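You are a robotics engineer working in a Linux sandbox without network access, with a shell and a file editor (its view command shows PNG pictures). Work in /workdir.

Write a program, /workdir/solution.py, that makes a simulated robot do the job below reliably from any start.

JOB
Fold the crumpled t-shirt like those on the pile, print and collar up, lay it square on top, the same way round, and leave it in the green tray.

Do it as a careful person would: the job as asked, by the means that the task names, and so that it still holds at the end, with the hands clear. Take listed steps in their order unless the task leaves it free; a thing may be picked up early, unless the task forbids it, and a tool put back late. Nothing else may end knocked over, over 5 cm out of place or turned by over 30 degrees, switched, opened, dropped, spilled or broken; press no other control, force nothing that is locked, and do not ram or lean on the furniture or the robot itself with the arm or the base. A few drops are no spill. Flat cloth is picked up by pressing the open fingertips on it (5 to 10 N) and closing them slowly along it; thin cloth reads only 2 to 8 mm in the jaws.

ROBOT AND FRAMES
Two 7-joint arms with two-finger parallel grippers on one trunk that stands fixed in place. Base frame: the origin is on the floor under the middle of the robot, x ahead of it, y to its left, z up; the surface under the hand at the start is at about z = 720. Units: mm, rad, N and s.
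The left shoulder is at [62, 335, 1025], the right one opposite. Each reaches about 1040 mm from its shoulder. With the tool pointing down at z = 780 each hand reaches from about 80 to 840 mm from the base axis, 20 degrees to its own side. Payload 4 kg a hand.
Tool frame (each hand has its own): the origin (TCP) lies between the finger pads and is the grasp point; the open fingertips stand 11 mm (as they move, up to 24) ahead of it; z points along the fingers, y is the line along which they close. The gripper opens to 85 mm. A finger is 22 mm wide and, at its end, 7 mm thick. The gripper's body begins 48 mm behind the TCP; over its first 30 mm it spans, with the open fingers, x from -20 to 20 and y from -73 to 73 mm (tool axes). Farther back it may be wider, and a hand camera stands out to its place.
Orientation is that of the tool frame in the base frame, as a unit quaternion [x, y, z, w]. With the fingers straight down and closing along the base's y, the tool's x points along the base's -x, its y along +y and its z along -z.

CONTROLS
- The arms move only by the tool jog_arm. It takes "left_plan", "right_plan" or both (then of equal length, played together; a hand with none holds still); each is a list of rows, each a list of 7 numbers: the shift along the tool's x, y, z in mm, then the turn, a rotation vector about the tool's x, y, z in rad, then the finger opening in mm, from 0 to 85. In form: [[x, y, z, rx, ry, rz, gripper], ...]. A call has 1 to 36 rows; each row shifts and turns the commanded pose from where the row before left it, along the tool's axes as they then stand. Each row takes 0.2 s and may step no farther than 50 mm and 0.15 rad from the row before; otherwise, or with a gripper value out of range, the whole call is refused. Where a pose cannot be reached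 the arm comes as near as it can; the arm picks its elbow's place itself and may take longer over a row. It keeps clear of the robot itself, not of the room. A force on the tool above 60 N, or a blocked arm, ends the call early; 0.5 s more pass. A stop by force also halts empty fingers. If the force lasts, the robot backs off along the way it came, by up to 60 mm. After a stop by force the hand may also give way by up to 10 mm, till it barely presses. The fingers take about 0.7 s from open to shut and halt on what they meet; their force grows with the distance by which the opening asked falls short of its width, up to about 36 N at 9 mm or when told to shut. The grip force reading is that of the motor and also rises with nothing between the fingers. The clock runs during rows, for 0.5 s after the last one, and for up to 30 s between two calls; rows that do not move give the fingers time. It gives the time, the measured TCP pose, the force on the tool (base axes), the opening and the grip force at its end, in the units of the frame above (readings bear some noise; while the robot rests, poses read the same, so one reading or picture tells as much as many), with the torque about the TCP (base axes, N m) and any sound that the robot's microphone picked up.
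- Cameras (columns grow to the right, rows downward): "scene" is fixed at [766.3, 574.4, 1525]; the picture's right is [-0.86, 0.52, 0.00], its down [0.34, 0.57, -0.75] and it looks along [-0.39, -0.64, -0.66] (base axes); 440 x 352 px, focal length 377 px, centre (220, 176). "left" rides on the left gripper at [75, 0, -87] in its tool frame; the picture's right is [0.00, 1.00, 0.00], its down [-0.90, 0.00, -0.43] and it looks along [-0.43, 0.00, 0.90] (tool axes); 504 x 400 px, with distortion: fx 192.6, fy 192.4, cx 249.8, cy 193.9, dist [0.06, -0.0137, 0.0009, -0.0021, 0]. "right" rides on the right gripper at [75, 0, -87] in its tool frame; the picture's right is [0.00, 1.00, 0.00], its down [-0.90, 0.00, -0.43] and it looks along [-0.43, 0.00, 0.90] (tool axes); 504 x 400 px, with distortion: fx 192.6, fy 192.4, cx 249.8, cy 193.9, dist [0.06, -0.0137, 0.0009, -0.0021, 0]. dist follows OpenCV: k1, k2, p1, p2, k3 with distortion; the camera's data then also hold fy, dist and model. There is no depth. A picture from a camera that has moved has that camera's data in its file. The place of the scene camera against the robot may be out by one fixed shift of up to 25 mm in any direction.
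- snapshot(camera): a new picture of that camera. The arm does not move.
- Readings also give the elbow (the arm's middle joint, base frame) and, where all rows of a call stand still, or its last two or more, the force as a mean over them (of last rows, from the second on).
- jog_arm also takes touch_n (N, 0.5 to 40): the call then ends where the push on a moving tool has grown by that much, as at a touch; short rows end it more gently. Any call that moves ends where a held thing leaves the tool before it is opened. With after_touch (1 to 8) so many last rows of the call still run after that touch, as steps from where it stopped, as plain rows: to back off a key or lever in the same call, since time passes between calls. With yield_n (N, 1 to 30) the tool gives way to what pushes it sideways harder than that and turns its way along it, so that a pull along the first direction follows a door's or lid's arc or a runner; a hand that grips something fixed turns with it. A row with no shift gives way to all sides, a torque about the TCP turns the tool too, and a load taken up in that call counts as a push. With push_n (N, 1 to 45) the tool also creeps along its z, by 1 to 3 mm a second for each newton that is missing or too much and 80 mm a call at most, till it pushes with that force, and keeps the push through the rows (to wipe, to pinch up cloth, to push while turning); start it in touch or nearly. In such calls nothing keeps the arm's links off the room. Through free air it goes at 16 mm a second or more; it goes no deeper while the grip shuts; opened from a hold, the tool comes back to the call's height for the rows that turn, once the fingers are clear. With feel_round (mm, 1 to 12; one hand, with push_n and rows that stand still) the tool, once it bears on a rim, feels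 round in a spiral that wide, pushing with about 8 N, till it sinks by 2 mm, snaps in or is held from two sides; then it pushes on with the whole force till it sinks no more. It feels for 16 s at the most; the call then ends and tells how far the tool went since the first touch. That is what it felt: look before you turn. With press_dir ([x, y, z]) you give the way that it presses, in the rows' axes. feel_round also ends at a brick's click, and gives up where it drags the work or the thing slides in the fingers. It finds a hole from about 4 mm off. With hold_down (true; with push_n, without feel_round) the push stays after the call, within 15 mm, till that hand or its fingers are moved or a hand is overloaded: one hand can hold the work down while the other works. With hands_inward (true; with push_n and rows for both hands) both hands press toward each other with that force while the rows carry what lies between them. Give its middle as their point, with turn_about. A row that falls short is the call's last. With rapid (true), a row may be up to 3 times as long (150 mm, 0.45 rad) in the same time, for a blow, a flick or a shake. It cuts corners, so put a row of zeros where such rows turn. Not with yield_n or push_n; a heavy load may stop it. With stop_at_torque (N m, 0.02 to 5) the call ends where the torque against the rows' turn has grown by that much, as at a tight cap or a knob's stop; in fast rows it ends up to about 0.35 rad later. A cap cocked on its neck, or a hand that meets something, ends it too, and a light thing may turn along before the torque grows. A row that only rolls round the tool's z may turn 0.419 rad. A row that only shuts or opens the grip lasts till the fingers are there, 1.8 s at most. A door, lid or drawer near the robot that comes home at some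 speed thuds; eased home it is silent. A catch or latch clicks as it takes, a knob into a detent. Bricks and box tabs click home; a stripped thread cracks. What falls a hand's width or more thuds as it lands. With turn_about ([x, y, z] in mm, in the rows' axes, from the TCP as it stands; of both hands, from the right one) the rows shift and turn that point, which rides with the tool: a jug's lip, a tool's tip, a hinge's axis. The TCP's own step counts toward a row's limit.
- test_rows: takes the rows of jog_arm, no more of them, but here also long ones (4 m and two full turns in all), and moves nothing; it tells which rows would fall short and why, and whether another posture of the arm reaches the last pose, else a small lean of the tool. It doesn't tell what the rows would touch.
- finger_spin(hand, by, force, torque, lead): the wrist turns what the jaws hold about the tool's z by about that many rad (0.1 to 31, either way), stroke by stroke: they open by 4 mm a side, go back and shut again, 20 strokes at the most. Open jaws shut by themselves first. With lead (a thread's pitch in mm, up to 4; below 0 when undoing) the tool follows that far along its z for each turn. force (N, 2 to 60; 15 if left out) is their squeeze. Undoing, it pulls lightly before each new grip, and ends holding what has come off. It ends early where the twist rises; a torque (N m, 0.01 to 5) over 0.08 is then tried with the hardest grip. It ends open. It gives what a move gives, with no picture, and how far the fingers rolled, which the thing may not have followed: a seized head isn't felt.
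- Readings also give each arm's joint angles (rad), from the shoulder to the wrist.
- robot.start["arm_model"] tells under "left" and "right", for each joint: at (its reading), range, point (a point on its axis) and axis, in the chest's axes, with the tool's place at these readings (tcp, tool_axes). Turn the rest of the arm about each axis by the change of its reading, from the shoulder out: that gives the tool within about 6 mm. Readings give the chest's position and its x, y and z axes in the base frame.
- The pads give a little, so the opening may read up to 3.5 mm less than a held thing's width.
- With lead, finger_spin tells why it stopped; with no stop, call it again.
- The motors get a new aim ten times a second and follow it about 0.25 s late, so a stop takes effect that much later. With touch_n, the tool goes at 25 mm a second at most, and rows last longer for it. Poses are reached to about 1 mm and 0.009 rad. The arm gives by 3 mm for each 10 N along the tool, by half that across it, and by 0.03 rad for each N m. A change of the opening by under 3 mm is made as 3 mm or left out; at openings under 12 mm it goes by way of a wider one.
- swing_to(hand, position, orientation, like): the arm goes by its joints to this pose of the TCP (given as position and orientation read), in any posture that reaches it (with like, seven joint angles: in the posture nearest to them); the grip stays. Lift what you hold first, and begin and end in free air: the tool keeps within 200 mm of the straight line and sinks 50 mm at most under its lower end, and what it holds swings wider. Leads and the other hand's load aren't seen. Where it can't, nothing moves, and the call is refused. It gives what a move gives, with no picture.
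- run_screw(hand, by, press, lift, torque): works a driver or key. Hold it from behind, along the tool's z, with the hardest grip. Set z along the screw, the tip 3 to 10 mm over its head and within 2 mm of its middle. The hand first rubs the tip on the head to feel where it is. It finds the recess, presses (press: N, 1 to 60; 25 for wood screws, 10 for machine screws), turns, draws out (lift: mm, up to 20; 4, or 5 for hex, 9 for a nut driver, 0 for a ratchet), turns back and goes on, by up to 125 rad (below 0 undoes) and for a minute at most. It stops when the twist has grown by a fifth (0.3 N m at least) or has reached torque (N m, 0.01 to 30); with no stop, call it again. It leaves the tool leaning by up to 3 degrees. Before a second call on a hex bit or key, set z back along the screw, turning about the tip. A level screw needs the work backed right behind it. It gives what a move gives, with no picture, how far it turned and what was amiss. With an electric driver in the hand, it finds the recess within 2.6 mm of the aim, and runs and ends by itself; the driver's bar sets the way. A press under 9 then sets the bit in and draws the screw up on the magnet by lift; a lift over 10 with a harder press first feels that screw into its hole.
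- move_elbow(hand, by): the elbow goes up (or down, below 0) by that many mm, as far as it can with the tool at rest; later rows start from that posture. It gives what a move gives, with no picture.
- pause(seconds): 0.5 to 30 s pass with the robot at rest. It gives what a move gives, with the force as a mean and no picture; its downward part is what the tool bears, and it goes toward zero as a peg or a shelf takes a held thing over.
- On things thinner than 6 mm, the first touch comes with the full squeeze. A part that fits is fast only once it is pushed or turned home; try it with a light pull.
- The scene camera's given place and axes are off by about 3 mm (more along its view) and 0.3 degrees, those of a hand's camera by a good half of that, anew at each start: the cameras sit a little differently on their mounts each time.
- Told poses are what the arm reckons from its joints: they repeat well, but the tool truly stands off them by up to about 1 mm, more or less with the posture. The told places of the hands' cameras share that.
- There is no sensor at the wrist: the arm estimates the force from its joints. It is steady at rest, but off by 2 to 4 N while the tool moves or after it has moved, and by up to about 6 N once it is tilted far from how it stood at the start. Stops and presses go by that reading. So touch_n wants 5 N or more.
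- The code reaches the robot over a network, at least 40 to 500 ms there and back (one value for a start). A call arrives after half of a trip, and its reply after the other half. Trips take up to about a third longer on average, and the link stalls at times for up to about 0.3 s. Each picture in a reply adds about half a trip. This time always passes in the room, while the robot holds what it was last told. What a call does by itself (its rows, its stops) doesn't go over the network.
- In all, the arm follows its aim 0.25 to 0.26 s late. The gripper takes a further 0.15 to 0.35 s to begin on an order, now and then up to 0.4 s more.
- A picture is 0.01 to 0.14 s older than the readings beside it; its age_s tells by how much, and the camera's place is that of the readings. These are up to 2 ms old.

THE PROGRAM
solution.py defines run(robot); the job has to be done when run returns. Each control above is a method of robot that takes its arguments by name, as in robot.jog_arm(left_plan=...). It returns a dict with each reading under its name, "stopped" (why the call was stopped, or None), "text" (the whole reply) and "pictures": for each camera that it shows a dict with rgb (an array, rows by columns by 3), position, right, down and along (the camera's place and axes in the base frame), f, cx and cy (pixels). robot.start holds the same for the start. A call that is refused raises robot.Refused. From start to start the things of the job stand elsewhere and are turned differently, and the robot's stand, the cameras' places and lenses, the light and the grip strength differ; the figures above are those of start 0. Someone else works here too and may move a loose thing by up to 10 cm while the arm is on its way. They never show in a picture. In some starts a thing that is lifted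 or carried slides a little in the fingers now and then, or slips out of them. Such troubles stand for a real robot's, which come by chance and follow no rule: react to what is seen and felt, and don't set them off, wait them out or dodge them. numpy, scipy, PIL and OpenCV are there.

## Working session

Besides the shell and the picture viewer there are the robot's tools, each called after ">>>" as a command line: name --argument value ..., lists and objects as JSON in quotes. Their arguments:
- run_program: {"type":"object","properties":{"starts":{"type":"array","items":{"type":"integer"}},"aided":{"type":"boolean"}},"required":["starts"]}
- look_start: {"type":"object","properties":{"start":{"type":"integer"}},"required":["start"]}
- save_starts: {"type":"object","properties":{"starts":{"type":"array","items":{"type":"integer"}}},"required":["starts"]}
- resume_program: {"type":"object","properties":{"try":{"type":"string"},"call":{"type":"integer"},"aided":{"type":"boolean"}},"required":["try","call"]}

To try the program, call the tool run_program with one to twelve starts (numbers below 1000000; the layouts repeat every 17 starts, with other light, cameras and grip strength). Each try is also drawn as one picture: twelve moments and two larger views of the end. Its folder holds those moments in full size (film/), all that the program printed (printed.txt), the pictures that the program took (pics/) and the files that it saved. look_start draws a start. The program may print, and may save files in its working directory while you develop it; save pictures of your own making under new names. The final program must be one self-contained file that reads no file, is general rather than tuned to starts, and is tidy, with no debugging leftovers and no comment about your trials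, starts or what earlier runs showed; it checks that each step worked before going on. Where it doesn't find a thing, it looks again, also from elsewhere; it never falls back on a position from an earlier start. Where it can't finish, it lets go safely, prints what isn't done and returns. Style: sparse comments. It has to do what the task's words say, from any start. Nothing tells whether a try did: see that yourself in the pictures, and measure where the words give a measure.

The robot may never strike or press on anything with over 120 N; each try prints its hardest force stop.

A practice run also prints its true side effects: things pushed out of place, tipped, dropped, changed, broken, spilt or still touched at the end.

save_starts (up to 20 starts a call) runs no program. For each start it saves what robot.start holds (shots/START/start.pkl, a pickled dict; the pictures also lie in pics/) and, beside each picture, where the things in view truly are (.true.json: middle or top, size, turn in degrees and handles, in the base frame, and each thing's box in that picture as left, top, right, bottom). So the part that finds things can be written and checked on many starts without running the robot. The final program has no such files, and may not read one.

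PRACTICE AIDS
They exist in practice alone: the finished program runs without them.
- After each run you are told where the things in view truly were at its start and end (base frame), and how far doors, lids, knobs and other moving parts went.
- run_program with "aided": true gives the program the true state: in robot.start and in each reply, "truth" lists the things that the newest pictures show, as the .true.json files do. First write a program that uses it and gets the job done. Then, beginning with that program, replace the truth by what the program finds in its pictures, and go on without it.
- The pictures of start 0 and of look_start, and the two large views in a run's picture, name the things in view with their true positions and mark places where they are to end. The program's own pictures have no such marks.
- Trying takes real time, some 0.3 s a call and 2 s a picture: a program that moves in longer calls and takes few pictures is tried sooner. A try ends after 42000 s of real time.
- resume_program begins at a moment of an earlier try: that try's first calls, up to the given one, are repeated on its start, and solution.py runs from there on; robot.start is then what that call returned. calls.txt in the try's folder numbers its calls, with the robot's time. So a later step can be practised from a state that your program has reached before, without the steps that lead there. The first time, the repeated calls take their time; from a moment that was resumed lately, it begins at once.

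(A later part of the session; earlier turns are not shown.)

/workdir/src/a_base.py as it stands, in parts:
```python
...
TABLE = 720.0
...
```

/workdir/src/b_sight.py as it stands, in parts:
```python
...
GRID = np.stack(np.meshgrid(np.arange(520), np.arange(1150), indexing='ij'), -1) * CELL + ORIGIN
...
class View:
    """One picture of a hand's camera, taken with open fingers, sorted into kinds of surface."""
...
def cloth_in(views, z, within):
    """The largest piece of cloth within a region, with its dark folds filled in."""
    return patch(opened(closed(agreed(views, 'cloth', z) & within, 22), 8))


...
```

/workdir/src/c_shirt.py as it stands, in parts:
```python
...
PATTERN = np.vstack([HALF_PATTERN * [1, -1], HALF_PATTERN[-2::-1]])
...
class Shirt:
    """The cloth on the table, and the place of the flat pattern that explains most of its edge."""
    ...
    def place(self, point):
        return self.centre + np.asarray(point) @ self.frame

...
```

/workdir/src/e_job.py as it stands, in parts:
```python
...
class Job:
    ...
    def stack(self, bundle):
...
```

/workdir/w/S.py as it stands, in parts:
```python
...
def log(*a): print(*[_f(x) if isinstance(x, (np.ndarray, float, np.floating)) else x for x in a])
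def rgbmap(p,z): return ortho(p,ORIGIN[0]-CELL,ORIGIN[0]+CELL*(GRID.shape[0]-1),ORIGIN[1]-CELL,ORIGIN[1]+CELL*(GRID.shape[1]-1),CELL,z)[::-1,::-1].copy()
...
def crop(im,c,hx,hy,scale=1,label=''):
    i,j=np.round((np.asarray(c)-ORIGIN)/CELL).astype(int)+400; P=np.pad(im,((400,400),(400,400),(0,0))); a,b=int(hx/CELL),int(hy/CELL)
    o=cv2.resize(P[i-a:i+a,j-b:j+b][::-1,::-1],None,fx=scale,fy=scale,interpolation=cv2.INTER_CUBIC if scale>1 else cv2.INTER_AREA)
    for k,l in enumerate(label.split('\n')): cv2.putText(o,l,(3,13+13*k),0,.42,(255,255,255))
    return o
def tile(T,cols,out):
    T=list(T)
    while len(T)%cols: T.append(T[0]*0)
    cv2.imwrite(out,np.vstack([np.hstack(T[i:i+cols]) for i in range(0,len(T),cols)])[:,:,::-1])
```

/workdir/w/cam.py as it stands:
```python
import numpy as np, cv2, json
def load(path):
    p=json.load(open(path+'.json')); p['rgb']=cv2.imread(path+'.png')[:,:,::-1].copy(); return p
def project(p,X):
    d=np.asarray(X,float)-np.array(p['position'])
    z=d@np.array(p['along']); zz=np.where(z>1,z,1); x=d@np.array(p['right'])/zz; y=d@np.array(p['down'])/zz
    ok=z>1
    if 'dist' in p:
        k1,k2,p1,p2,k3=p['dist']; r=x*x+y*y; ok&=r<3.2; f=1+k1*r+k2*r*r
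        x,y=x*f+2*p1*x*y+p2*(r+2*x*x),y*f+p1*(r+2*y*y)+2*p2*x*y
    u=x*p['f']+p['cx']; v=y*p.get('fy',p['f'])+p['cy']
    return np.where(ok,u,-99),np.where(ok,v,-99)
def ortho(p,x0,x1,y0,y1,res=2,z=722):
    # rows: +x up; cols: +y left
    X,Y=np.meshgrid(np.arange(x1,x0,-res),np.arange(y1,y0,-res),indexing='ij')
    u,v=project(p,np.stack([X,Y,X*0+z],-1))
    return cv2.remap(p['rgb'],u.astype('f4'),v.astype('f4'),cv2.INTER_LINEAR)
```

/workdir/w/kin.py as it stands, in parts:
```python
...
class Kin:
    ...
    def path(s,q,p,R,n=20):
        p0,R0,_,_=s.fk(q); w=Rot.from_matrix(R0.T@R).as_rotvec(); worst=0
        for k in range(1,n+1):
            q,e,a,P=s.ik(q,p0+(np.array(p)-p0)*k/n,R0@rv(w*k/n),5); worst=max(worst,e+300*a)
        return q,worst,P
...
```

View /workdir/runs/007_start40/film.png

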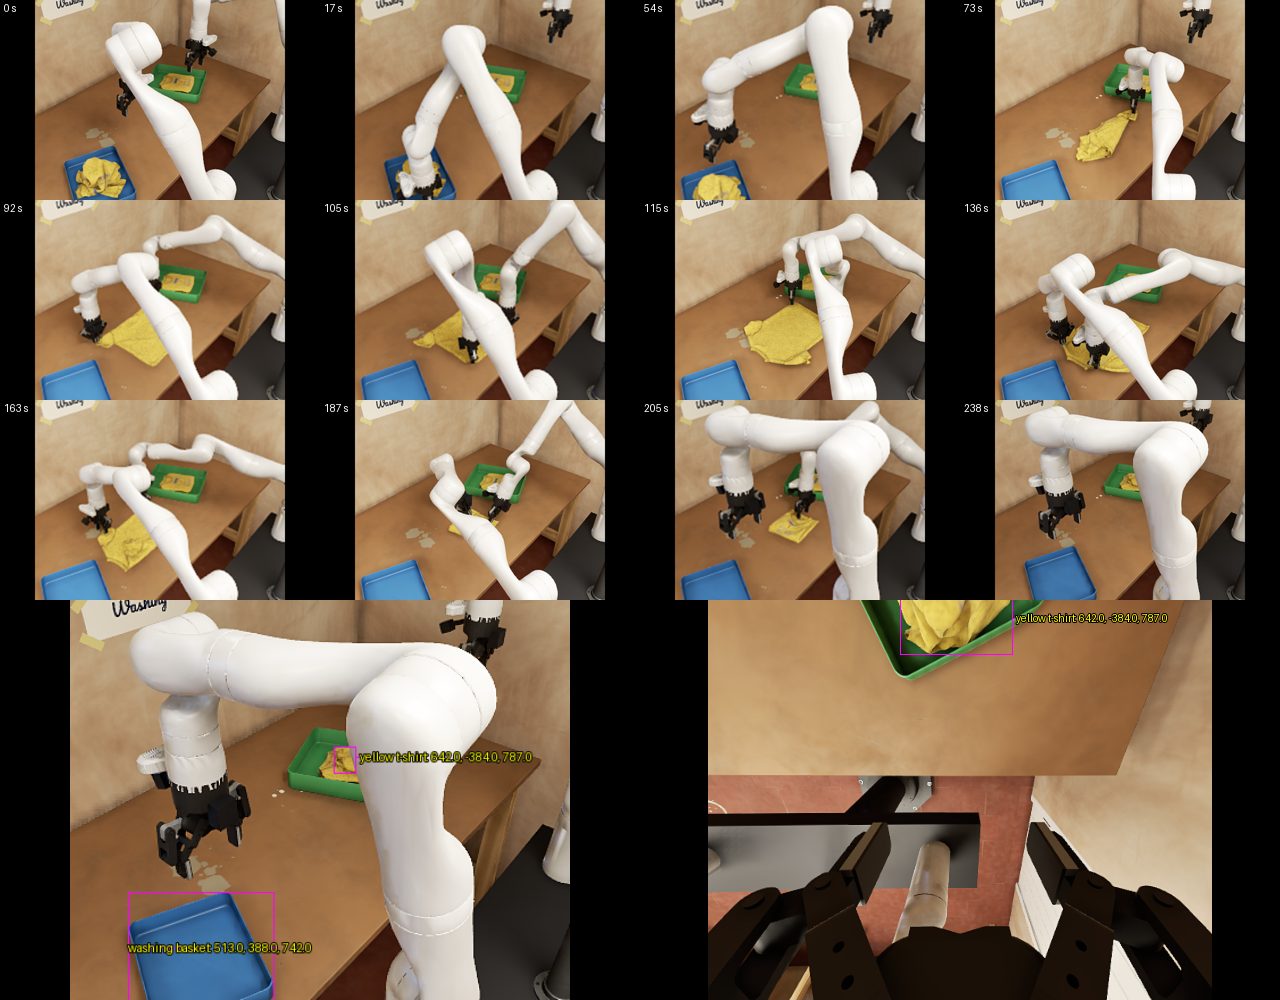

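```bash
cd /workdir; cat w/o.py; cat w/S.py; /usr/bin/time -v python3 w/mock.py 6 2>&1 | egrep 'Maximum res|layout'; for n in 35 36 39; do echo $n; tail -2 runs/007_start$n/log.txt | cut -c1-150; cat runs/007_start$n/printed.txt; done; ls runs/007_start40/pics | grep png | tr '\n' ' '; for n in 34 37 41 42 44 46; do echo == $n; egrep '^(MOVE|SHIRT|TROUBLE|stage|pinched)' runs/007_start$n/log.txt | cut -c1-150; done
```

```text
import sys; sys.path.insert(0,'w')
from cam import *
# o.py out cols x0 x1 y0 y1 res files(no ext)
a=sys.argv; cols=int(a[2]); x0,x1,y0,y1,res=map(float,a[3:8]); T=[]
for f in a[8:]:
    f=f.replace('.png',''); z=724
    if '@' in f: f,z=f.split('@'); z=float(z)
    o=ortho(load(f),x0,x1,y0,y1,res,z)
    for x in range(int(np.ceil(x0/100))*100,int(x1),100): o[int((x1-x)/res)-1,::6]=255; cv2.putText(o,str(x),(0,int((x1-x)/res)-3),0,.35,(255,255,255))
    for y in range(int(np.ceil(y0/100+.01))*100,int(y1),100): o[::6,int((y1-y)/res)]=255; cv2.putText(o,str(y),(int((y1-y)/res),o.shape[0]-3),0,.35,(255,255,255))
    cv2.putText(o,f.split('/')[1][4:]+' '+f.split('/')[-1],(25,14),0,.45,(255,255,255)); T.append(o)
while len(T)%cols: T.append(T[0]*0)
cv2.imwrite(a[1],np.vstack([np.hstack(T[i:i+cols]) for i in range(0,len(T),cols)])[:,:,::-1])
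import glob,sys,os
sys.path.insert(0,'/workdir/w')
for f in sorted(glob.glob('/workdir/src/[a-z]_*.py'))+['/workdir/src/debug.py']: exec(compile(open(f).read(),f,'exec'))
from cam import load,ortho
def log(*a): print(*[_f(x) if isinstance(x, (np.ndarray, float, np.floating)) else x for x in a])
def rgbmap(p,z): return ortho(p,ORIGIN[0]-CELL,ORIGIN[0]+CELL*(GRID.shape[0]-1),ORIGIN[1]-CELL,ORIGIN[1]+CELL*(GRID.shape[1]-1),CELL,z)[::-1,::-1].copy()
def draw(im,pts,col,closed=True):
    if pts is not None: cv2.polylines(im,[np.round((np.asarray(pts)-ORIGIN)/CELL*16).astype('i4')[:,::-1]],closed,col,1,cv2.LINE_AA,4)
def dot(im,p,col,r=3): cv2.circle(im,tuple(int(v) for v in np.round((np.asarray(p)[:2]-ORIGIN)/CELL)[::-1]),r,col,1)
def crop(im,c,hx,hy,scale=1,label=''):
    i,j=np.round((np.asarray(c)-ORIGIN)/CELL).astype(int)+400; P=np.pad(im,((400,400),(400,400),(0,0))); a,b=int(hx/CELL),int(hy/CELL)
    o=cv2.resize(P[i-a:i+a,j-b:j+b][::-1,::-1],None,fx=scale,fy=scale,interpolation=cv2.INTER_CUBIC if scale>1 else cv2.INTER_AREA)
    for k,l in enumerate(label.split('\n')): cv2.putText(o,l,(3,13+13*k),0,.42,(255,255,255))
    return o
def tile(T,cols,out):
    T=list(T)
    while len(T)%cols: T.append(T[0]*0)
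    cv2.imwrite(out,np.vstack([np.hstack(T[i:i+cols]) for i in range(0,len(T),cols)])[:,:,::-1])
35
  pic 4 right
  truth right centre=376 440 755 top_z=830 own_corners=383 339 729 411 428 725 458 497 730 279 421 725 lies_open=0.23 neck=361 538 730
36
  pic 4 right
  truth right centre=433 -100 755 top_z=830 own_corners=425 -200 729 465 -117 725 522 -56 730 334 -104 725 lies_open=0.23 neck=432 -1.00 730
39
  pic 4 right
  truth right centre=451 217 755 top_z=830 own_corners=457 116 729 485 205 725 533 273 730 353 199 725 lies_open=0.23 neck=436 315 730
000_left.png 000_right.png 000_scene.png 002_left.png 003_right.png 006_right.png 008_right.png 010_left.png 013_left.png 021_left.png 023_left.png 030_scene.png 034_left.png 035_right.png 041_scene.png 045_left.png 046_right.png 052_scene.png 055_left.png 056_right.png 062_scene.png 065_left.png 066_right.png 071_scene.png 074_left.png 075_right.png 080_scene.png 083_left.png 084_right.png 089_scene.png 092_left.png 093_right.png 094_scene.png 096_right.png 098_right.png 104_scene.png 107_right.png 109_right.png 111_left.png 114_left.png == 34
stage 70 205 460 0.00 1.57
MOVE tip
pinched 3.60 9
SHIRT 0.46 557 -17 -0.82 worst 198 area 58464 bar None shoulders 194 hem 15 sleeves 154
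MOVE ends
pinched 3.60 3.20 7.40 4.70
SHIRT 0.61 526 -10 0.03 worst 119 area 87032 bar None shoulders 91 hem 3.71 sleeves 5.35
MOVE hem
pinched 3.60 2.00 9 5.40
SHIRT 0.72 452 -5.31 1.61 worst 63 area 112696 bar None shoulders 9 hem 7.62 sleeves 50
MOVE shoulders
pinched 3.20 2.80 6.10 6.60
SHIRT 0.70 467 35 1.45 worst 60 area 112892 bar None shoulders 8.50 hem 8.80 sleeves 47
MOVE hem
pinched 3.20 2.40 7.60 25
SHIRT 0.77 460 -3.34 1.58 worst 30 area 117560 bar None shoulders 7.77 hem 5.80 sleeves 19
MOVE shoulders
pinched 2.80 2.80 5.90 8.60
== 37
stage 0.00 0.00 460 -216 -1.92
MOVE tip
pinched 2.50 22
SHIRT 0.39 413 -219 -2.03 worst 210 area 47924 bar None shoulders 148 hem 131 sleeves 196
MOVE ends
pinched 3.10 3.70 8.00 8.80
SHIRT 0.49 539 -215 -2.79 worst 180 area 77760 bar 434 -256 shoulders 9 hem 166 sleeves 7.17
MOVE shoulders
pinched 3.70 2.80 8.10 7.90
TROUBLE a move ended early: stopped in row 13 (right hand): the arm was blocked; the commanded pose is now the measured one
SHIRT 0.42 521 -56 1.34 worst 266 area 37552 bar None shoulders 239 hem 10 sleeves 176
MOVE tip
pinched 1.90 2.70
SHIRT 0.37 505 -224 1.27 worst 228 area 45488 bar None shoulders 137 hem 133 sleeves 214
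MOVE ends
pinched 3.10 2.80 22 22
SHIRT 0.55 541 -245 -0.33 worst 148 area 78944 bar None shoulders 119 hem 2.91 sleeves 20
MOVE hem
pinched 2.80 3.10 7.10 8.90
== 41
stage -70 355 556 96 1.92
MOVE tip
pinched 3.60 10
SHIRT 0.41 511 111 1.52 worst 185 area 57552 bar None shoulders 83 hem 169 sleeves 150
MOVE ends
pinched 3.20 2.80 10 7.20
SHIRT 0.40 709 177 -2.43 worst 253 area 59464 bar 626 100 shoulders 7.15 hem 240 sleeves 22
MOVE tip
pinched 3.60 10
SHIRT 0.37 580 123 2.39 worst 188 area 61408 bar 543 87 shoulders 68 hem 172 sleeves 92
MOVE ends
pinched 3.20 2.80 8.80 10
SHIRT 0.37 718 194 -2.82 worst 221 area 67380 bar 641 105 shoulders 6.80 hem 207 sleeves 22
MOVE tip
pinched 3.60 7.40
SHIRT 0.38 642 157 -2.89 worst 233 area 63204 bar 543 97 shoulders 9 hem 220 sleeves 12
MOVE ends
pinched 3.20 2.80 13 29
== 42
stage 0.00 205 520 156 1.75
MOVE tip
pinched 3.20 28
SHIRT 0.37 656 149 3.00 worst 269 area 47368 bar None shoulders 19 hem 256 sleeves 41
MOVE ends
pinched 2.40 3.20 10 10
SHIRT 0.57 563 156 0.20 worst 125 area 86372 bar None shoulders 91 hem 5.51 sleeves 8.55
MOVE hem
pinched 3.20 2.40 8.10 26
SHIRT 0.76 521 153 1.77 worst 53 area 116716 bar None shoulders 4.40 hem 7.55 sleeves 38
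MOVE shoulders
pinched 2.80 2.80 8.00 10
TROUBLE a move ended early: out of reach
SHIRT 0.46 588 42 1.57 worst 290 area 34476 bar None shoulders 19 hem 278 sleeves 119
MOVE tip
pinched 2.40 6.70
TROUBLE a move ended early: out of reach
== 44
stage 0.00 180 556 156 1.75
MOVE tip
pinched 2.80 6.00
SHIRT 0.40 502 142 -2.31 worst 197 area 47672 bar None shoulders 192 hem 82 sleeves 148
MOVE ends
pinched 3.20 2.40 13 11
SHIRT 0.62 628 174 -2.28 worst 173 area 89172 bar 563 90 shoulders 10 hem 159 sleeves 8.17
MOVE shoulders
pinched 2.40 2.80 15 11
SHIRT 0.74 567 197 1.76 worst 56 area 109308 bar None shoulders 3.86 hem 10 sleeves 42
MOVE hem
pinched 3.20 2.00 13 12
SHIRT 0.83 550 151 1.75 worst 37 area 115004 bar None shoulders 5.86 hem 5.02 sleeves 23
MOVE shoulders
pinched 2.40 2.40 14 17
SHIRT 0.81 543 187 1.72 worst 31 area 116728 bar None shoulders 6.66 hem 6.71 sleeves 19
MOVE hem
pinched 3.20 2.40 13 10
== 46
stage 70 180 484 -84 -1.75
MOVE tip
pinched 2.90 6.20
SHIRT 0.36 579 -97 2.79 worst 232 area 47264 bar None shoulders 34 hem 219 sleeves 7.35
MOVE ends
pinched 4.00 2.90 7.80 6.00
SHIRT 0.65 559 -94 -2.63 worst 174 area 87968 bar 470 -154 shoulders 8.90 hem 159 sleeves 6.62
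MOVE shoulders
pinched 2.90 2.90 7.60 5.80
SHIRT 0.73 507 -46 1.37 worst 55 area 110800 bar None shoulders 5.28 hem 10 sleeves 42
MOVE hem
pinched 3.10 2.40 10 5.20
SHIRT 0.78 478 -88 1.40 worst 44 area 114688 bar None shoulders 8.62 hem 6.15 sleeves 30
MOVE shoulders
pinched 2.40 2.90 11 10
SHIRT 0.71 502 -52 1.41 worst 77 area 110784 bar None shoulders 19 hem 6.69 sleeves 64
MOVE hem
pinched 3.10 2.40 10 8.20
```

```bash
cd /workdir; cat > w/seq.py <<'E'
# seq.py out cols scale run... : ortho maps of every two-hand look on the cloth
import sys; sys.path.insert(0,'/workdir/w')
from S import *
import re
def looks(run):
    fs=sorted(glob.glob(f'/workdir/runs/{run}/pics/*.png')); out=[]
    for a,b in zip(fs,fs[1:]):
        if a.endswith('left.png') and b.endswith('right.png') and int(os.path.basename(b)[:3])==int(os.path.basename(a)[:3])+1 and int(os.path.basename(a)[:3])>5: out.append((a[:-4],b[:-4]))
    return out
def stage(run):
    for l in open(f'/workdir/runs/{run}/log.txt'):
        if l.startswith('stage'): return np.array([float(x) for x in l.split()[3:5]])
if __name__=='__main__':
    out,cols,scale=sys.argv[1],int(sys.argv[2]),float(sys.argv[3]); T=[]
    for run in sys.argv[4:]:
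        sel=None
        if ':' in run: run,sel=run.split(':'); sel=[int(x) for x in sel.split(',')]
        c=stage(run); L=looks(run)
        for k,(a,b) in enumerate(L):
            if sel is not None and k not in sel and k-len(L) not in sel: continue
            m=rgbmap(load(a),724).astype(float); n=rgbmap(load(b),724).astype(float)
            w=np.clip(0.5+(GRID[...,1]-c[1])/60,0,1)[...,None]
            T.append(crop((m*w+n*(1-w)).astype('u1'),c,270,270,scale,f'{run[4:]} #{k}'))
    tile(T,cols,out)
E
python3 w/seq.py /tmp/a.png 6 1 007_start34 007_start44 007_start46 007_start42:0,1,2,3 007_start37 007_start41; python3 w/seq.py /tmp/b.png 4 1.5 007_start40
```

```text
(no output)
```

View /tmp/a.png

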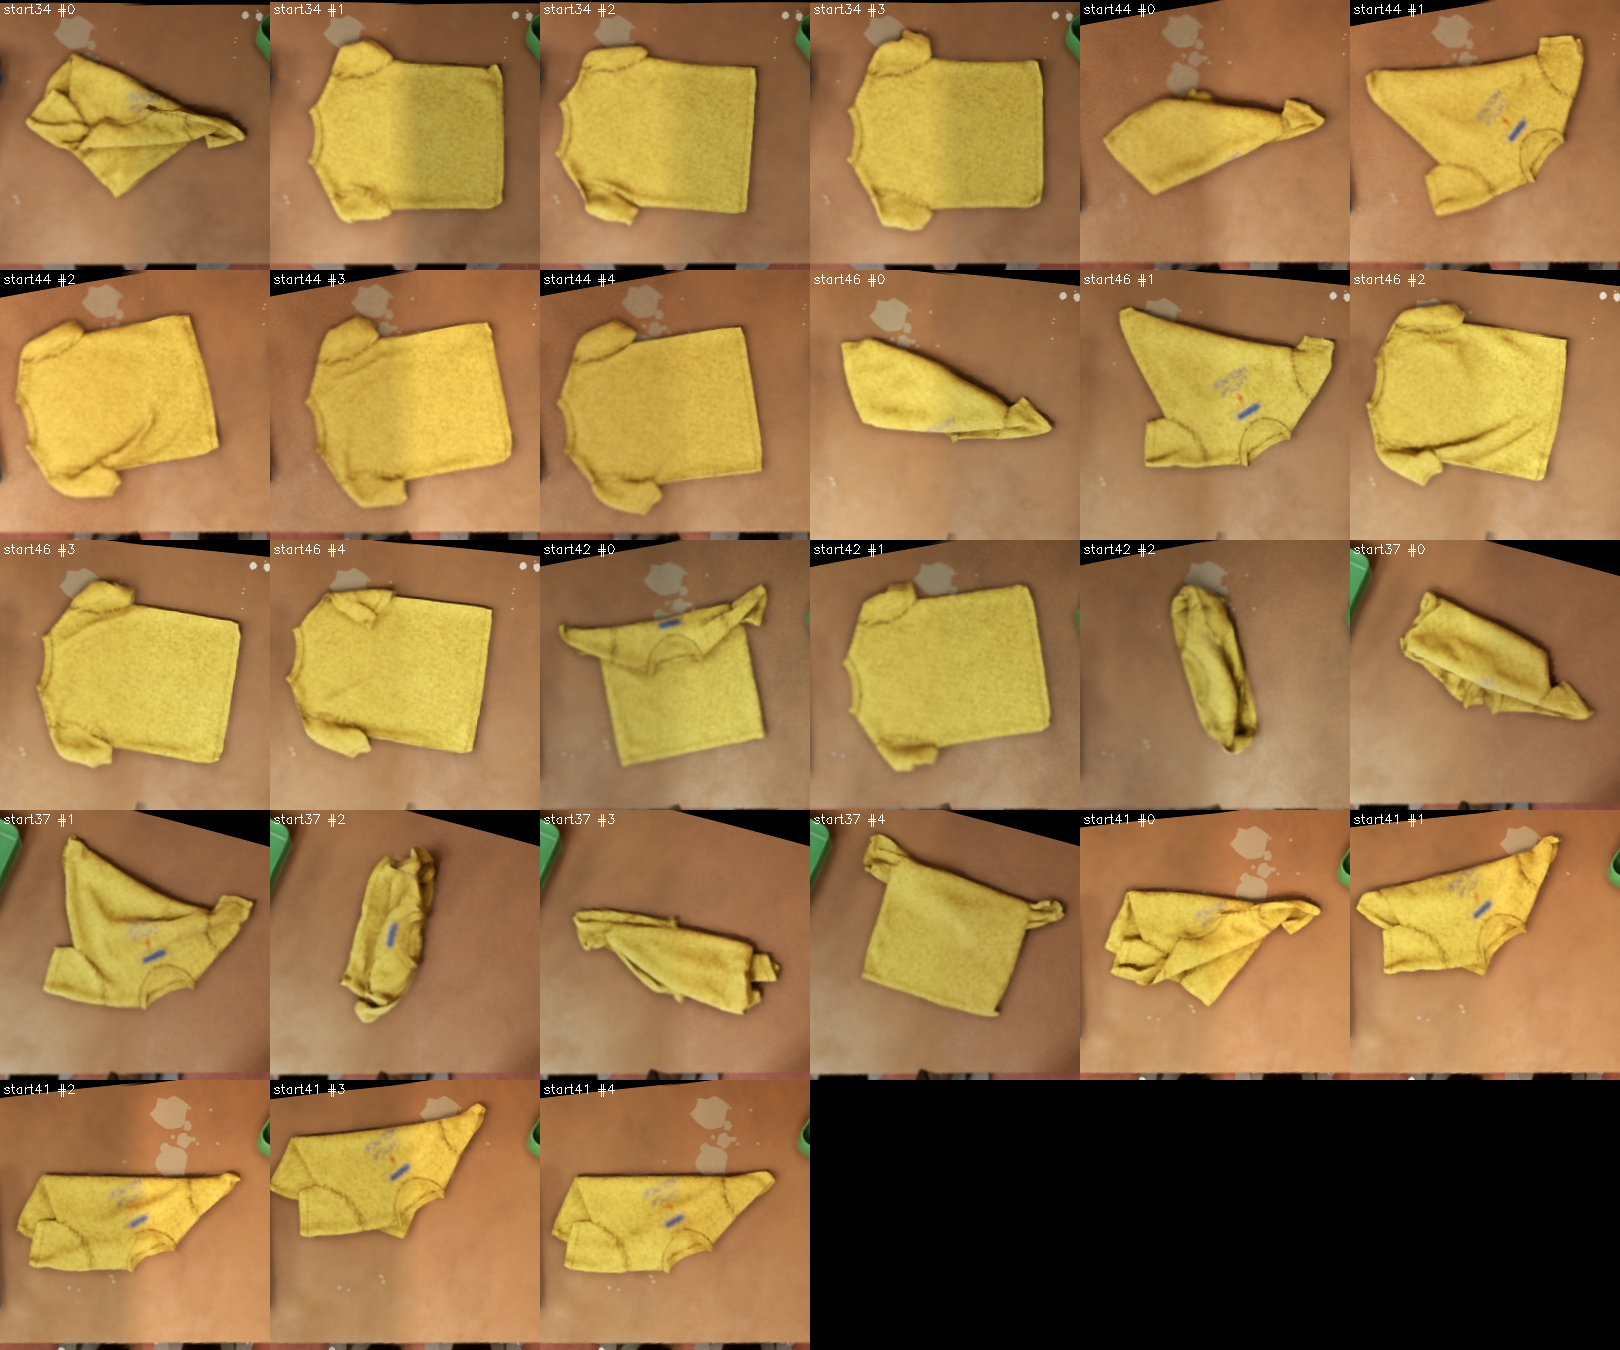

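View /tmp/b.png

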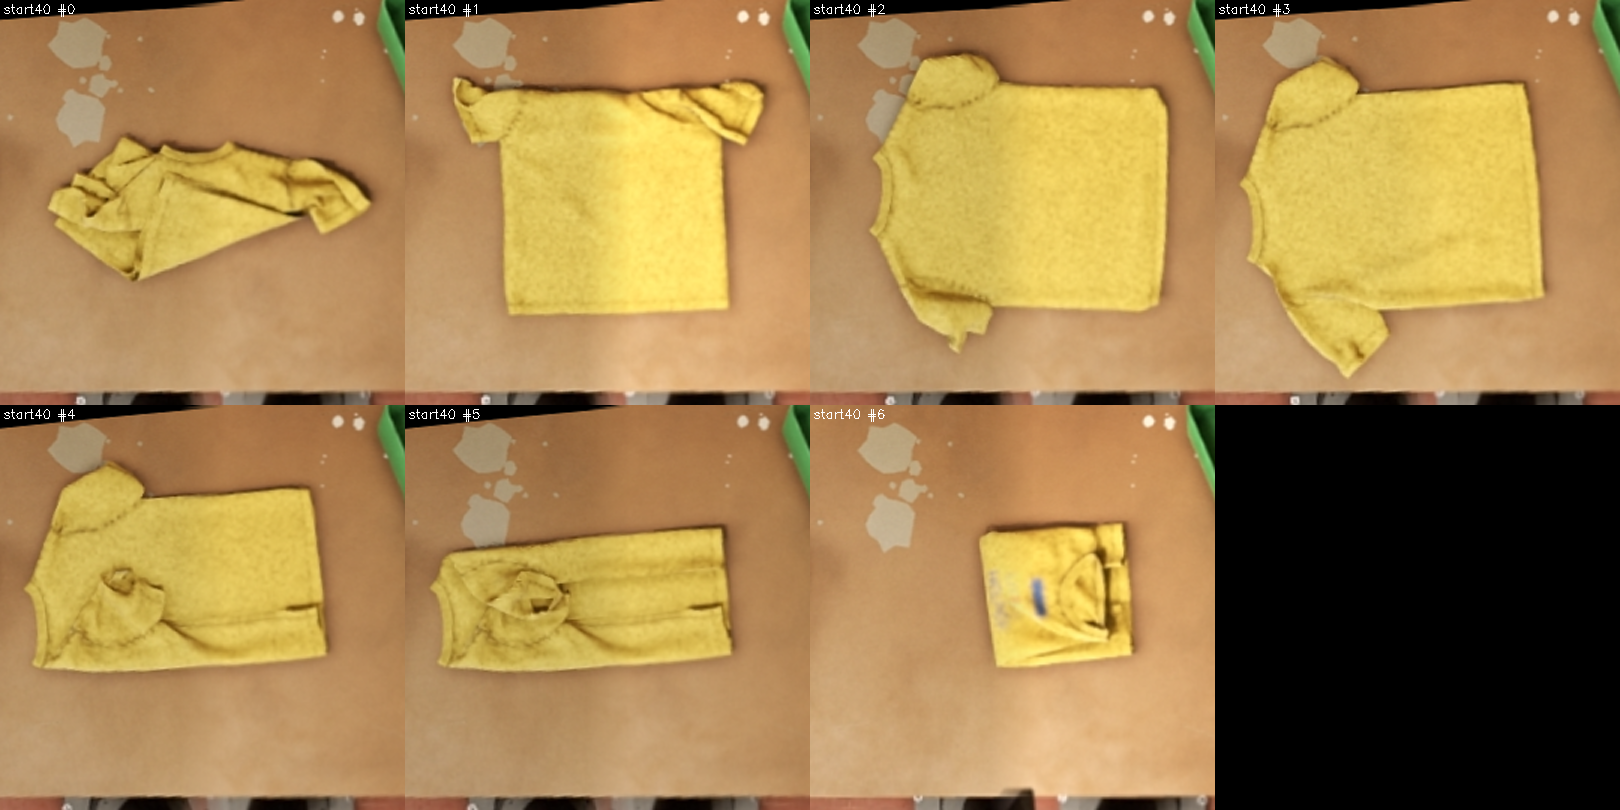

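```bash
cd /workdir; cat w/m.py; P=runs/007_start40/pics; python3 w/m.py /tmp/a.png 3 1.1 $P/092_left.png $P/093_right.png $P/094_scene.png $P/098_right.png $P/107_right.png $P/109_right.png; grep -B6 -A3 TROUBLE runs/007_start37/log.txt | grep -v truth | cut -c1-330;  grep -B6 -A3 TROUBLE runs/007_start42/log.txt | grep -v truth| cut -c1-330; tail -5 runs/007_start42/log.txt | cut -c1-300
```

```text
import sys,cv2,numpy as np
# usage: m.py out cols scale files...
out,cols,sc=sys.argv[1],int(sys.argv[2]),float(sys.argv[3])
ims=[]
for f in sys.argv[4:]:
    im=cv2.imread(f); 
    im=cv2.resize(im,(int(504*sc),int(400*sc)),interpolation=cv2.INTER_CUBIC if sc>1 else cv2.INTER_AREA)
    cv2.putText(im,f.split('/')[-1][:-4],(3,14),0,0.45,(255,255,255),1); ims.append(im)
while len(ims)%cols: ims.append(ims[0]*0)
cv2.imwrite(out,np.vstack([np.hstack(ims[i:i+cols]) for i in range(0,len(ims),cols)]))
 . t105.7 dt4.2 r19 n8 l[343 -164 720 -1.59 l0.00 e4 F-1,-3,5 w41.9 g0 el41] r[426 -372 720 -0.84 l0.00 e1 F-2,0,2 w41.9 g0 el67] 
 . t107.5 dt1.8 r34 n5 r[441 -358 720 -0.84 l0.00 e2 F-5,-1,4 w3.7 g8 el75] l[364 -164 720 -1.59 l0.00 e6 F-2,-2,6 w2.8 g8 el40] 
pinched 3.70 2.80 8.10 7.90
 . t112.5 dt5.0 r126 n31 l[422 -7.88 732 -0.75 l0.00 e596 F-0,-2,2 w2.5 g22 el175] r[623 -81 732 0.01 l0.00 e587 F-3,0,-0 w3.7 g8 el349] stopped in row 13 (right hand): the arm was blocked; the commanded pose is now the measure
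    > the right forearm leant on something, up to 24 N
    > stops so far: 1
TROUBLE a move ended early: stopped in row 13 (right hand): the arm was blocked; the commanded pose is now the measured one
 . t116.4 dt3.9 r118 n11 l[359 -187 780 -0.77 l0.00 e3 F-1,-1,-0 w2.5 g22 el41] r[561 -245 780 0.00 l0.00 e1 F-3,-0,-0 w3.7 g8 el17] 
    > stops so far: 1
 . t118.7 dt2.3 r73 n3 l[359 -187 900 -0.77 l0.00 e3 F-0,-1,-1 w30.4 g0 el35] r[561 -245 900 0.00 l0.00 e1 F-0,1,-1 w30.4 g0 el16] 
carry ['right', 'left'] 0.66 599 314 720 -0.18 0.00 0.00 0.00 389 274 720 0.58 0.00 0.00 0.00
 . t116.0 dt4.3 r26 n8 l[603 334 720 -0.18 l0.00 e1 F-1,-1,7 w42.4 g1 el141] r[377 291 720 0.58 l0.00 e2 F-0,1,4 w42.0 g0 el6] 
 . t117.7 dt1.7 r58 n5 r[389 274 720 0.58 l0.00 e3 F-2,2,4 w2.8 g8 el8] l[599 314 721 -0.18 l0.00 e4 F-1,2,11 w2.8 g10 el141] 
pinched 2.80 2.80 8.00 10
 . t122.5 dt4.8 r141 n33 l[597 355 732 -0.19 l0.00 e443 F-2,0,-0 w2.4 g9 el13] r[380 317 732 0.56 l0.06 e469 F1,0,-1 w2.8 g8 el300] 
    > left hand out of reach, approached as far as the arm can: row 10 (row 10: joint 1 at its end (1 is at the shoulder); short by 39.0 mm and 0.07 rad)
TROUBLE a move ended early: out of reach
 . t125.4 dt2.9 r87 n7 l[625 196 780 -0.18 l0.00 e2 F-0,-2,-0 w2.4 g9 el235] r[415 116 780 0.57 l0.00 e1 F2,1,2 w2.8 g8 el5] 
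 . t127.5 dt2.1 r56 n3 l[625 196 900 -0.18 l0.00 e2 F0,-0,1 w30.4 g0 el212] r[415 116 900 0.57 l0.00 e0 F1,1,-0 w29.6 g0 el6] 
  pic 18 scene
--
 . t134.1 dt3.8 r35 n7 l[368 106 750 -1.48 l0.00 e1 F0,-1,1 w42.4 g0 el342] r[400 -400 1080 0.00 l0.00 e1 F1,0,0 w85.2 g0 el13] 
 . t136.2 dt2.1 r58 n1 l[368 106 717 -1.48 l0.00 e11 F-1,0,4 w42.4 g0 el337] stopped in row 1 (left hand): the force on the tool changed by as much as was asked; the c
 . t138.2 dt2.0 r69 n4 l[389 108 728 -1.48 l0.00 e1 F-2,-1,3 w2.4 g7 el340] 
pinched 2.40 6.70
 . t146.2 dt8.0 r161 n36 l[553 -31 744 0.17 l0.00 e100 F-1,-1,0 w2.4 g6 el291] r[400 -400 1080 0.00 l0.00 e1 F1,0,0 w85.2 g0 el13] 
    > left hand out of reach, approached as far as the arm can: row 33 (row 33: joint 1 at its end (1 is at the shoulder); short by 11.0 mm and 0.0 rad)
TROUBLE a move ended early: out of reach
 . t149.3 dt3.1 r44 n3 l[540 44 900 0.18 l0.01 e47 F-2,-1,-0 w30.4 g0 el282] r[400 -400 1080 0.00 l0.00 e1 F1,0,0 w85.2 g0 el13] 
    > left hand out of reach, approached as far as the arm can: row 3 (row 3: joint 1 at its end (1 is at the shoulder); short by 46.0 mm and 0.0 rad)
 . t150.4 dt1.1 r4 n2 l[540 45 900 0.18 l0.01 e12 F-1,-0,1 w30.4 g0 el275] r[400 -400 1080 0.00 l0.00 e1 F1,0,0 w85.2 g0 el13] 
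 . t149.3 dt3.1 r44 n3 l[540 44 900 0.18 l0.01 e47 F-2,-1,-0 w30.4 g0 el282] r[400 -400 1080 0.00 l0.00 e1 F1,0,0 w85.2 g0 el13] 
    > left hand out of reach, approached as far as the arm can: row 3 (row 3: joint 1 at its end (1 is at the shoulder); short by 46.0 mm and 0.0 rad)
 . t150.4 dt1.1 r4 n2 l[540 45 900 0.18 l0.01 e12 F-1,-0,1 w30.4 g0 el275] r[400 -400 1080 0.00 l0.00 e1 F1,0,0 w85.2 g0 el13] 
    > left hand out of reach, approached as far as the arm can: row 2 (row 2: joint 1 at its end (1 is at the shoulder); short by 12.0 mm and 0.0 rad)
 . t152.2 dt1.8 r5 n4 l[400 400 1080 0.00 l0.00 e2 F-0,-2,-0 w85.2 g0 el369] r[400 -400 1080 0.00 l0.00 e1 F1,1,0 w85.2 g0 el13] 
```

View /tmp/a.png

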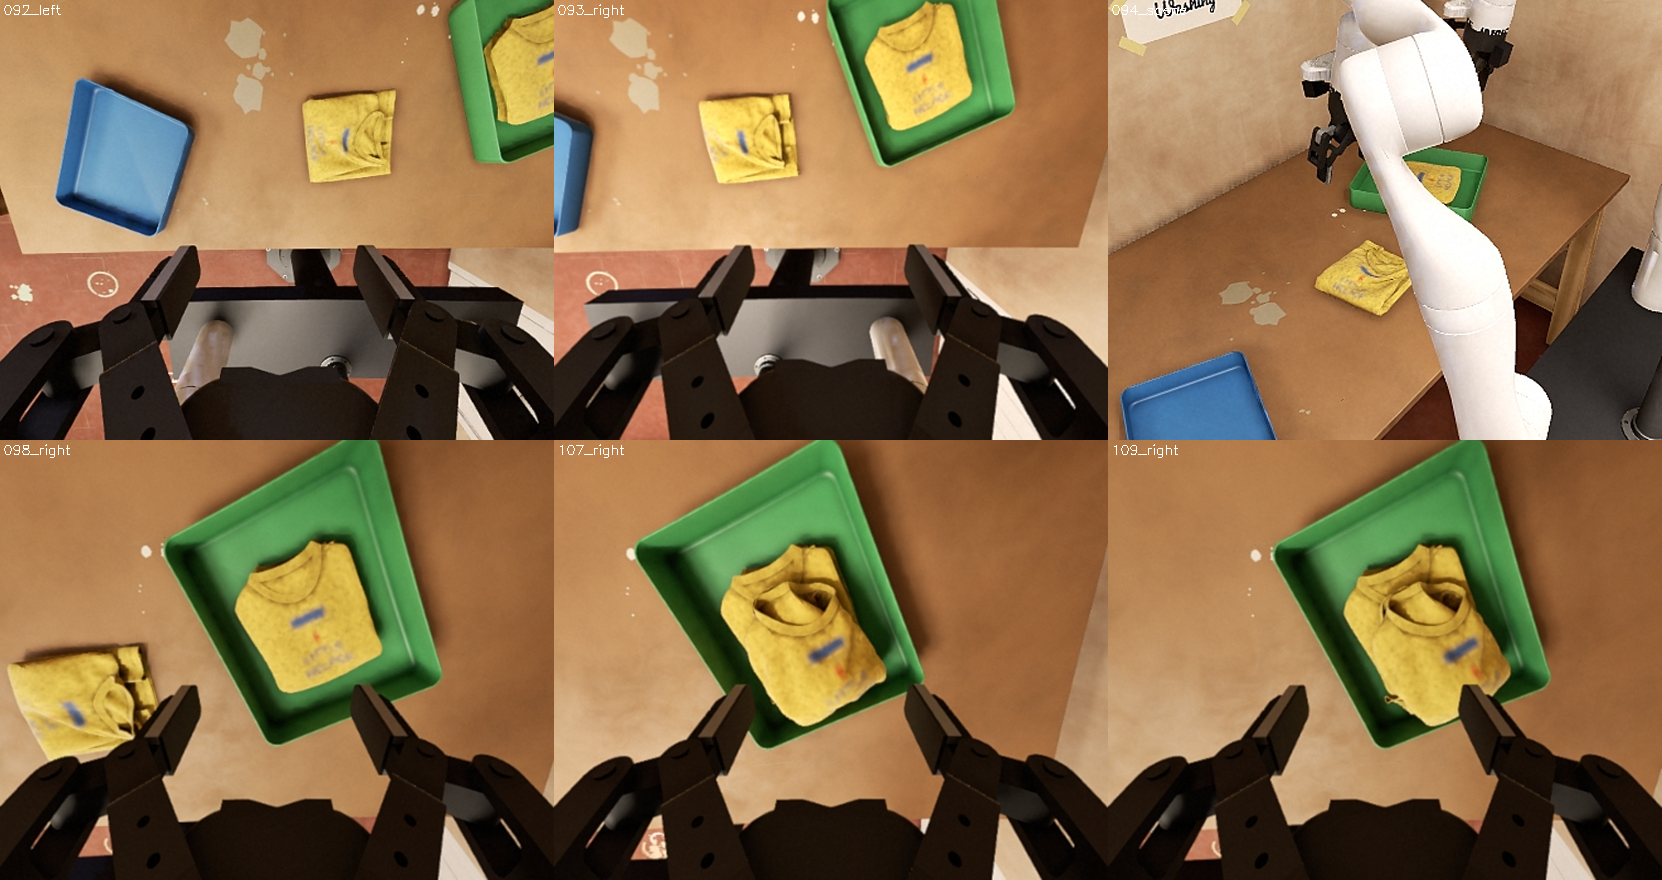

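```bash
cd /workdir; cat > w/t7.py <<'E'
import sys; sys.path.insert(0,'/workdir/w')
from seq import *
T=[]
for run,ks in (('007_start34',(1,2,3)),('007_start40',(2,3)),('007_start42',(1,)),('007_start44',(2,3,4)),('007_start46',(2,3,4))):
    L=looks(run); c=stage(run)
    for k in ks:
        ps=[load(f) for f in L[k]]; views=[View(p) for p in ps]
        mask=cloth_in(views,TABLE+4,np.linalg.norm(GRID-c,axis=2)<330); s=Shirt(views,mask)
        p=ps[0] if s.way[1]>0 else ps[1]
        # resample in shirt frame
        from cam import project
        u,v=np.meshgrid(np.arange(-245,245,0.9),np.arange(225,-20,-0.9)); P=s.place(np.stack([v,-u],-1))
        px=project(p,np.concatenate([P,np.full(P.shape[:2]+(1,),724)],-1).reshape(-1,3)).reshape(P.shape[:2]+(-1,))
        im=cv2.remap(p['rgb'],px[...,0].astype('f4'),px[...,1].astype('f4'),cv2.INTER_CUBIC)
        q=np.stack([(-PATTERN[:,1]+245)/.9,(225-PATTERN[:,0])/.9],1); cv2.polylines(im,[q.astype('i4')],True,(0,0,255),1)
        cv2.putText(im,f'{run[4:]} #{k}',(3,13),0,.45,(255,255,255)); T.append(im)
tile(T,3,'/tmp/a.png')
E
grep -n "def " w/cam.py; python3 w/t7.py
```

```text
2:def load(path):
4:def project(p,X):
13:def ortho(p,x0,x1,y0,y1,res=2,z=722):Traceback (most recent call last):
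  File "/workdir/w/t7.py", line 13, in <module>
    px=project(p,np.concatenate([P,np.full(P.shape[:2]+(1,),724)],-1).reshape(-1,3)).reshape(P.shape[:2]+(-1,))
       ^^^^^^^^^^^^^^^^^^^^^^^^^^^^^^^^^^^^^^^^^^^^^^^^^^^^^^^^^^^^^^^^^^^^^^^^^^^^^^^^^^^^^
AttributeError: 'tuple' object has no attribute 'reshape'
```

View /tmp/a.png

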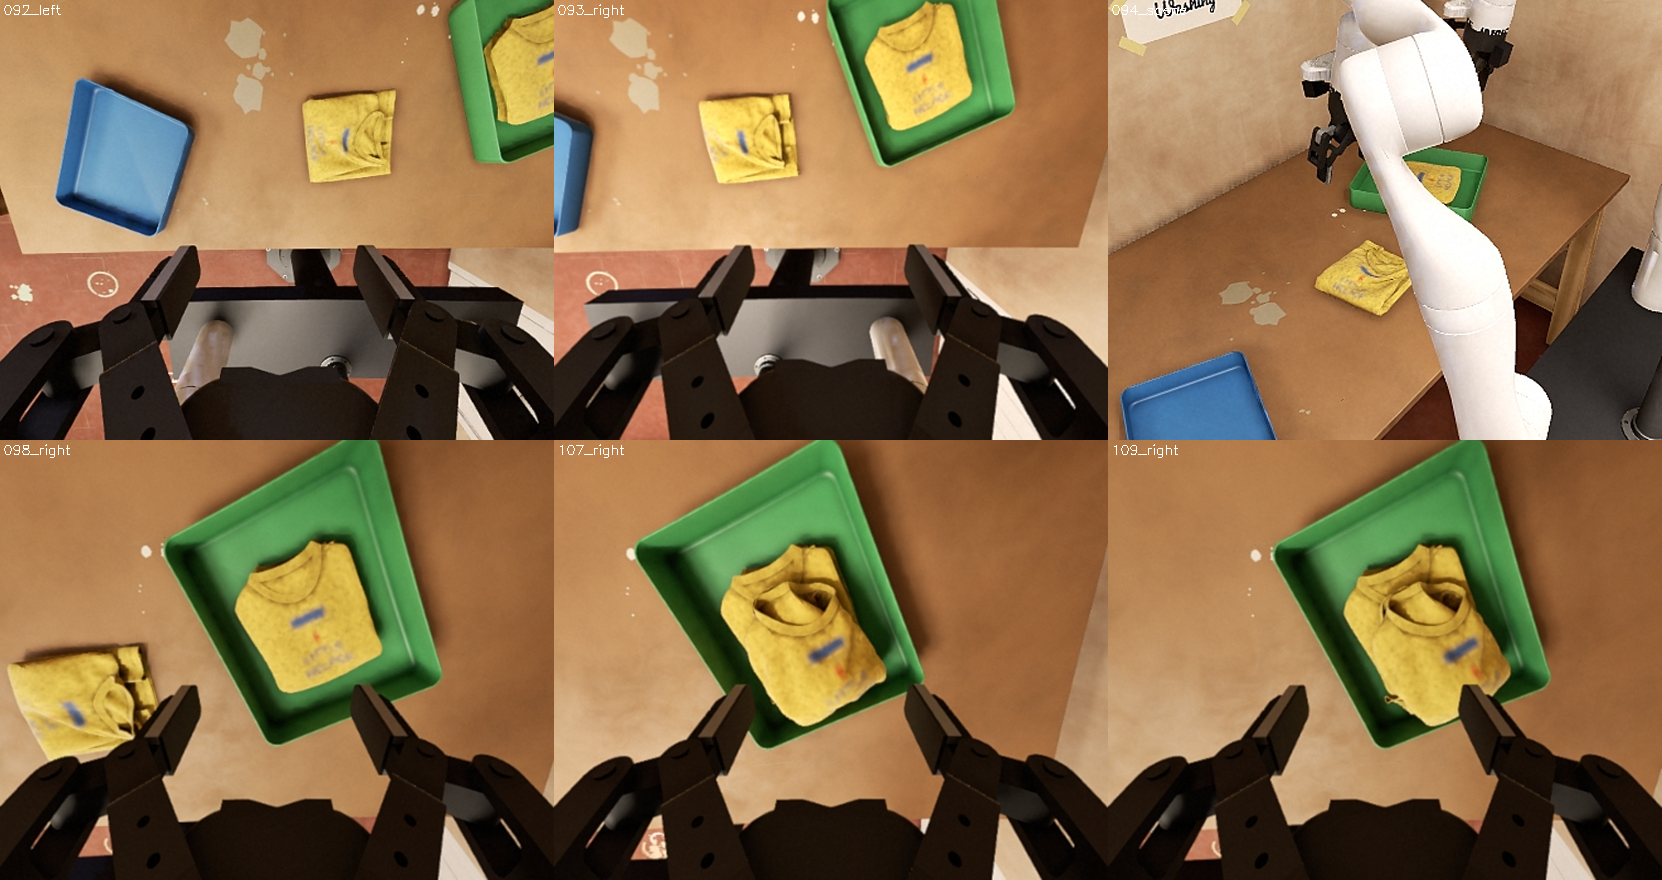

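```bash
cd /workdir; sed -n 1,13p w/cam.py; sed -i "s/    *px=project(p,np.concatenate.*/        px=np.stack(project(p,np.concatenate([P,np.full(P.shape[:2]+(1,),724)],-1))[:2],-1)/" w/t7.py; python3 w/t7.py && echo ok
```

```text
import numpy as np, cv2, json
def load(path):
    p=json.load(open(path+'.json')); p['rgb']=cv2.imread(path+'.png')[:,:,::-1].copy(); return p
def project(p,X):
    d=np.asarray(X,float)-np.array(p['position'])
    z=d@np.array(p['along']); zz=np.where(z>1,z,1); x=d@np.array(p['right'])/zz; y=d@np.array(p['down'])/zz
    ok=z>1
    if 'dist' in p:
        k1,k2,p1,p2,k3=p['dist']; r=x*x+y*y; ok&=r<3.2; f=1+k1*r+k2*r*r
        x,y=x*f+2*p1*x*y+p2*(r+2*x*x),y*f+p1*(r+2*y*y)+2*p2*x*y
    u=x*p['f']+p['cx']; v=y*p.get('fy',p['f'])+p['cy']
    return np.where(ok,u,-99),np.where(ok,v,-99)
def ortho(p,x0,x1,y0,y1,res=2,z=722):
ok
```

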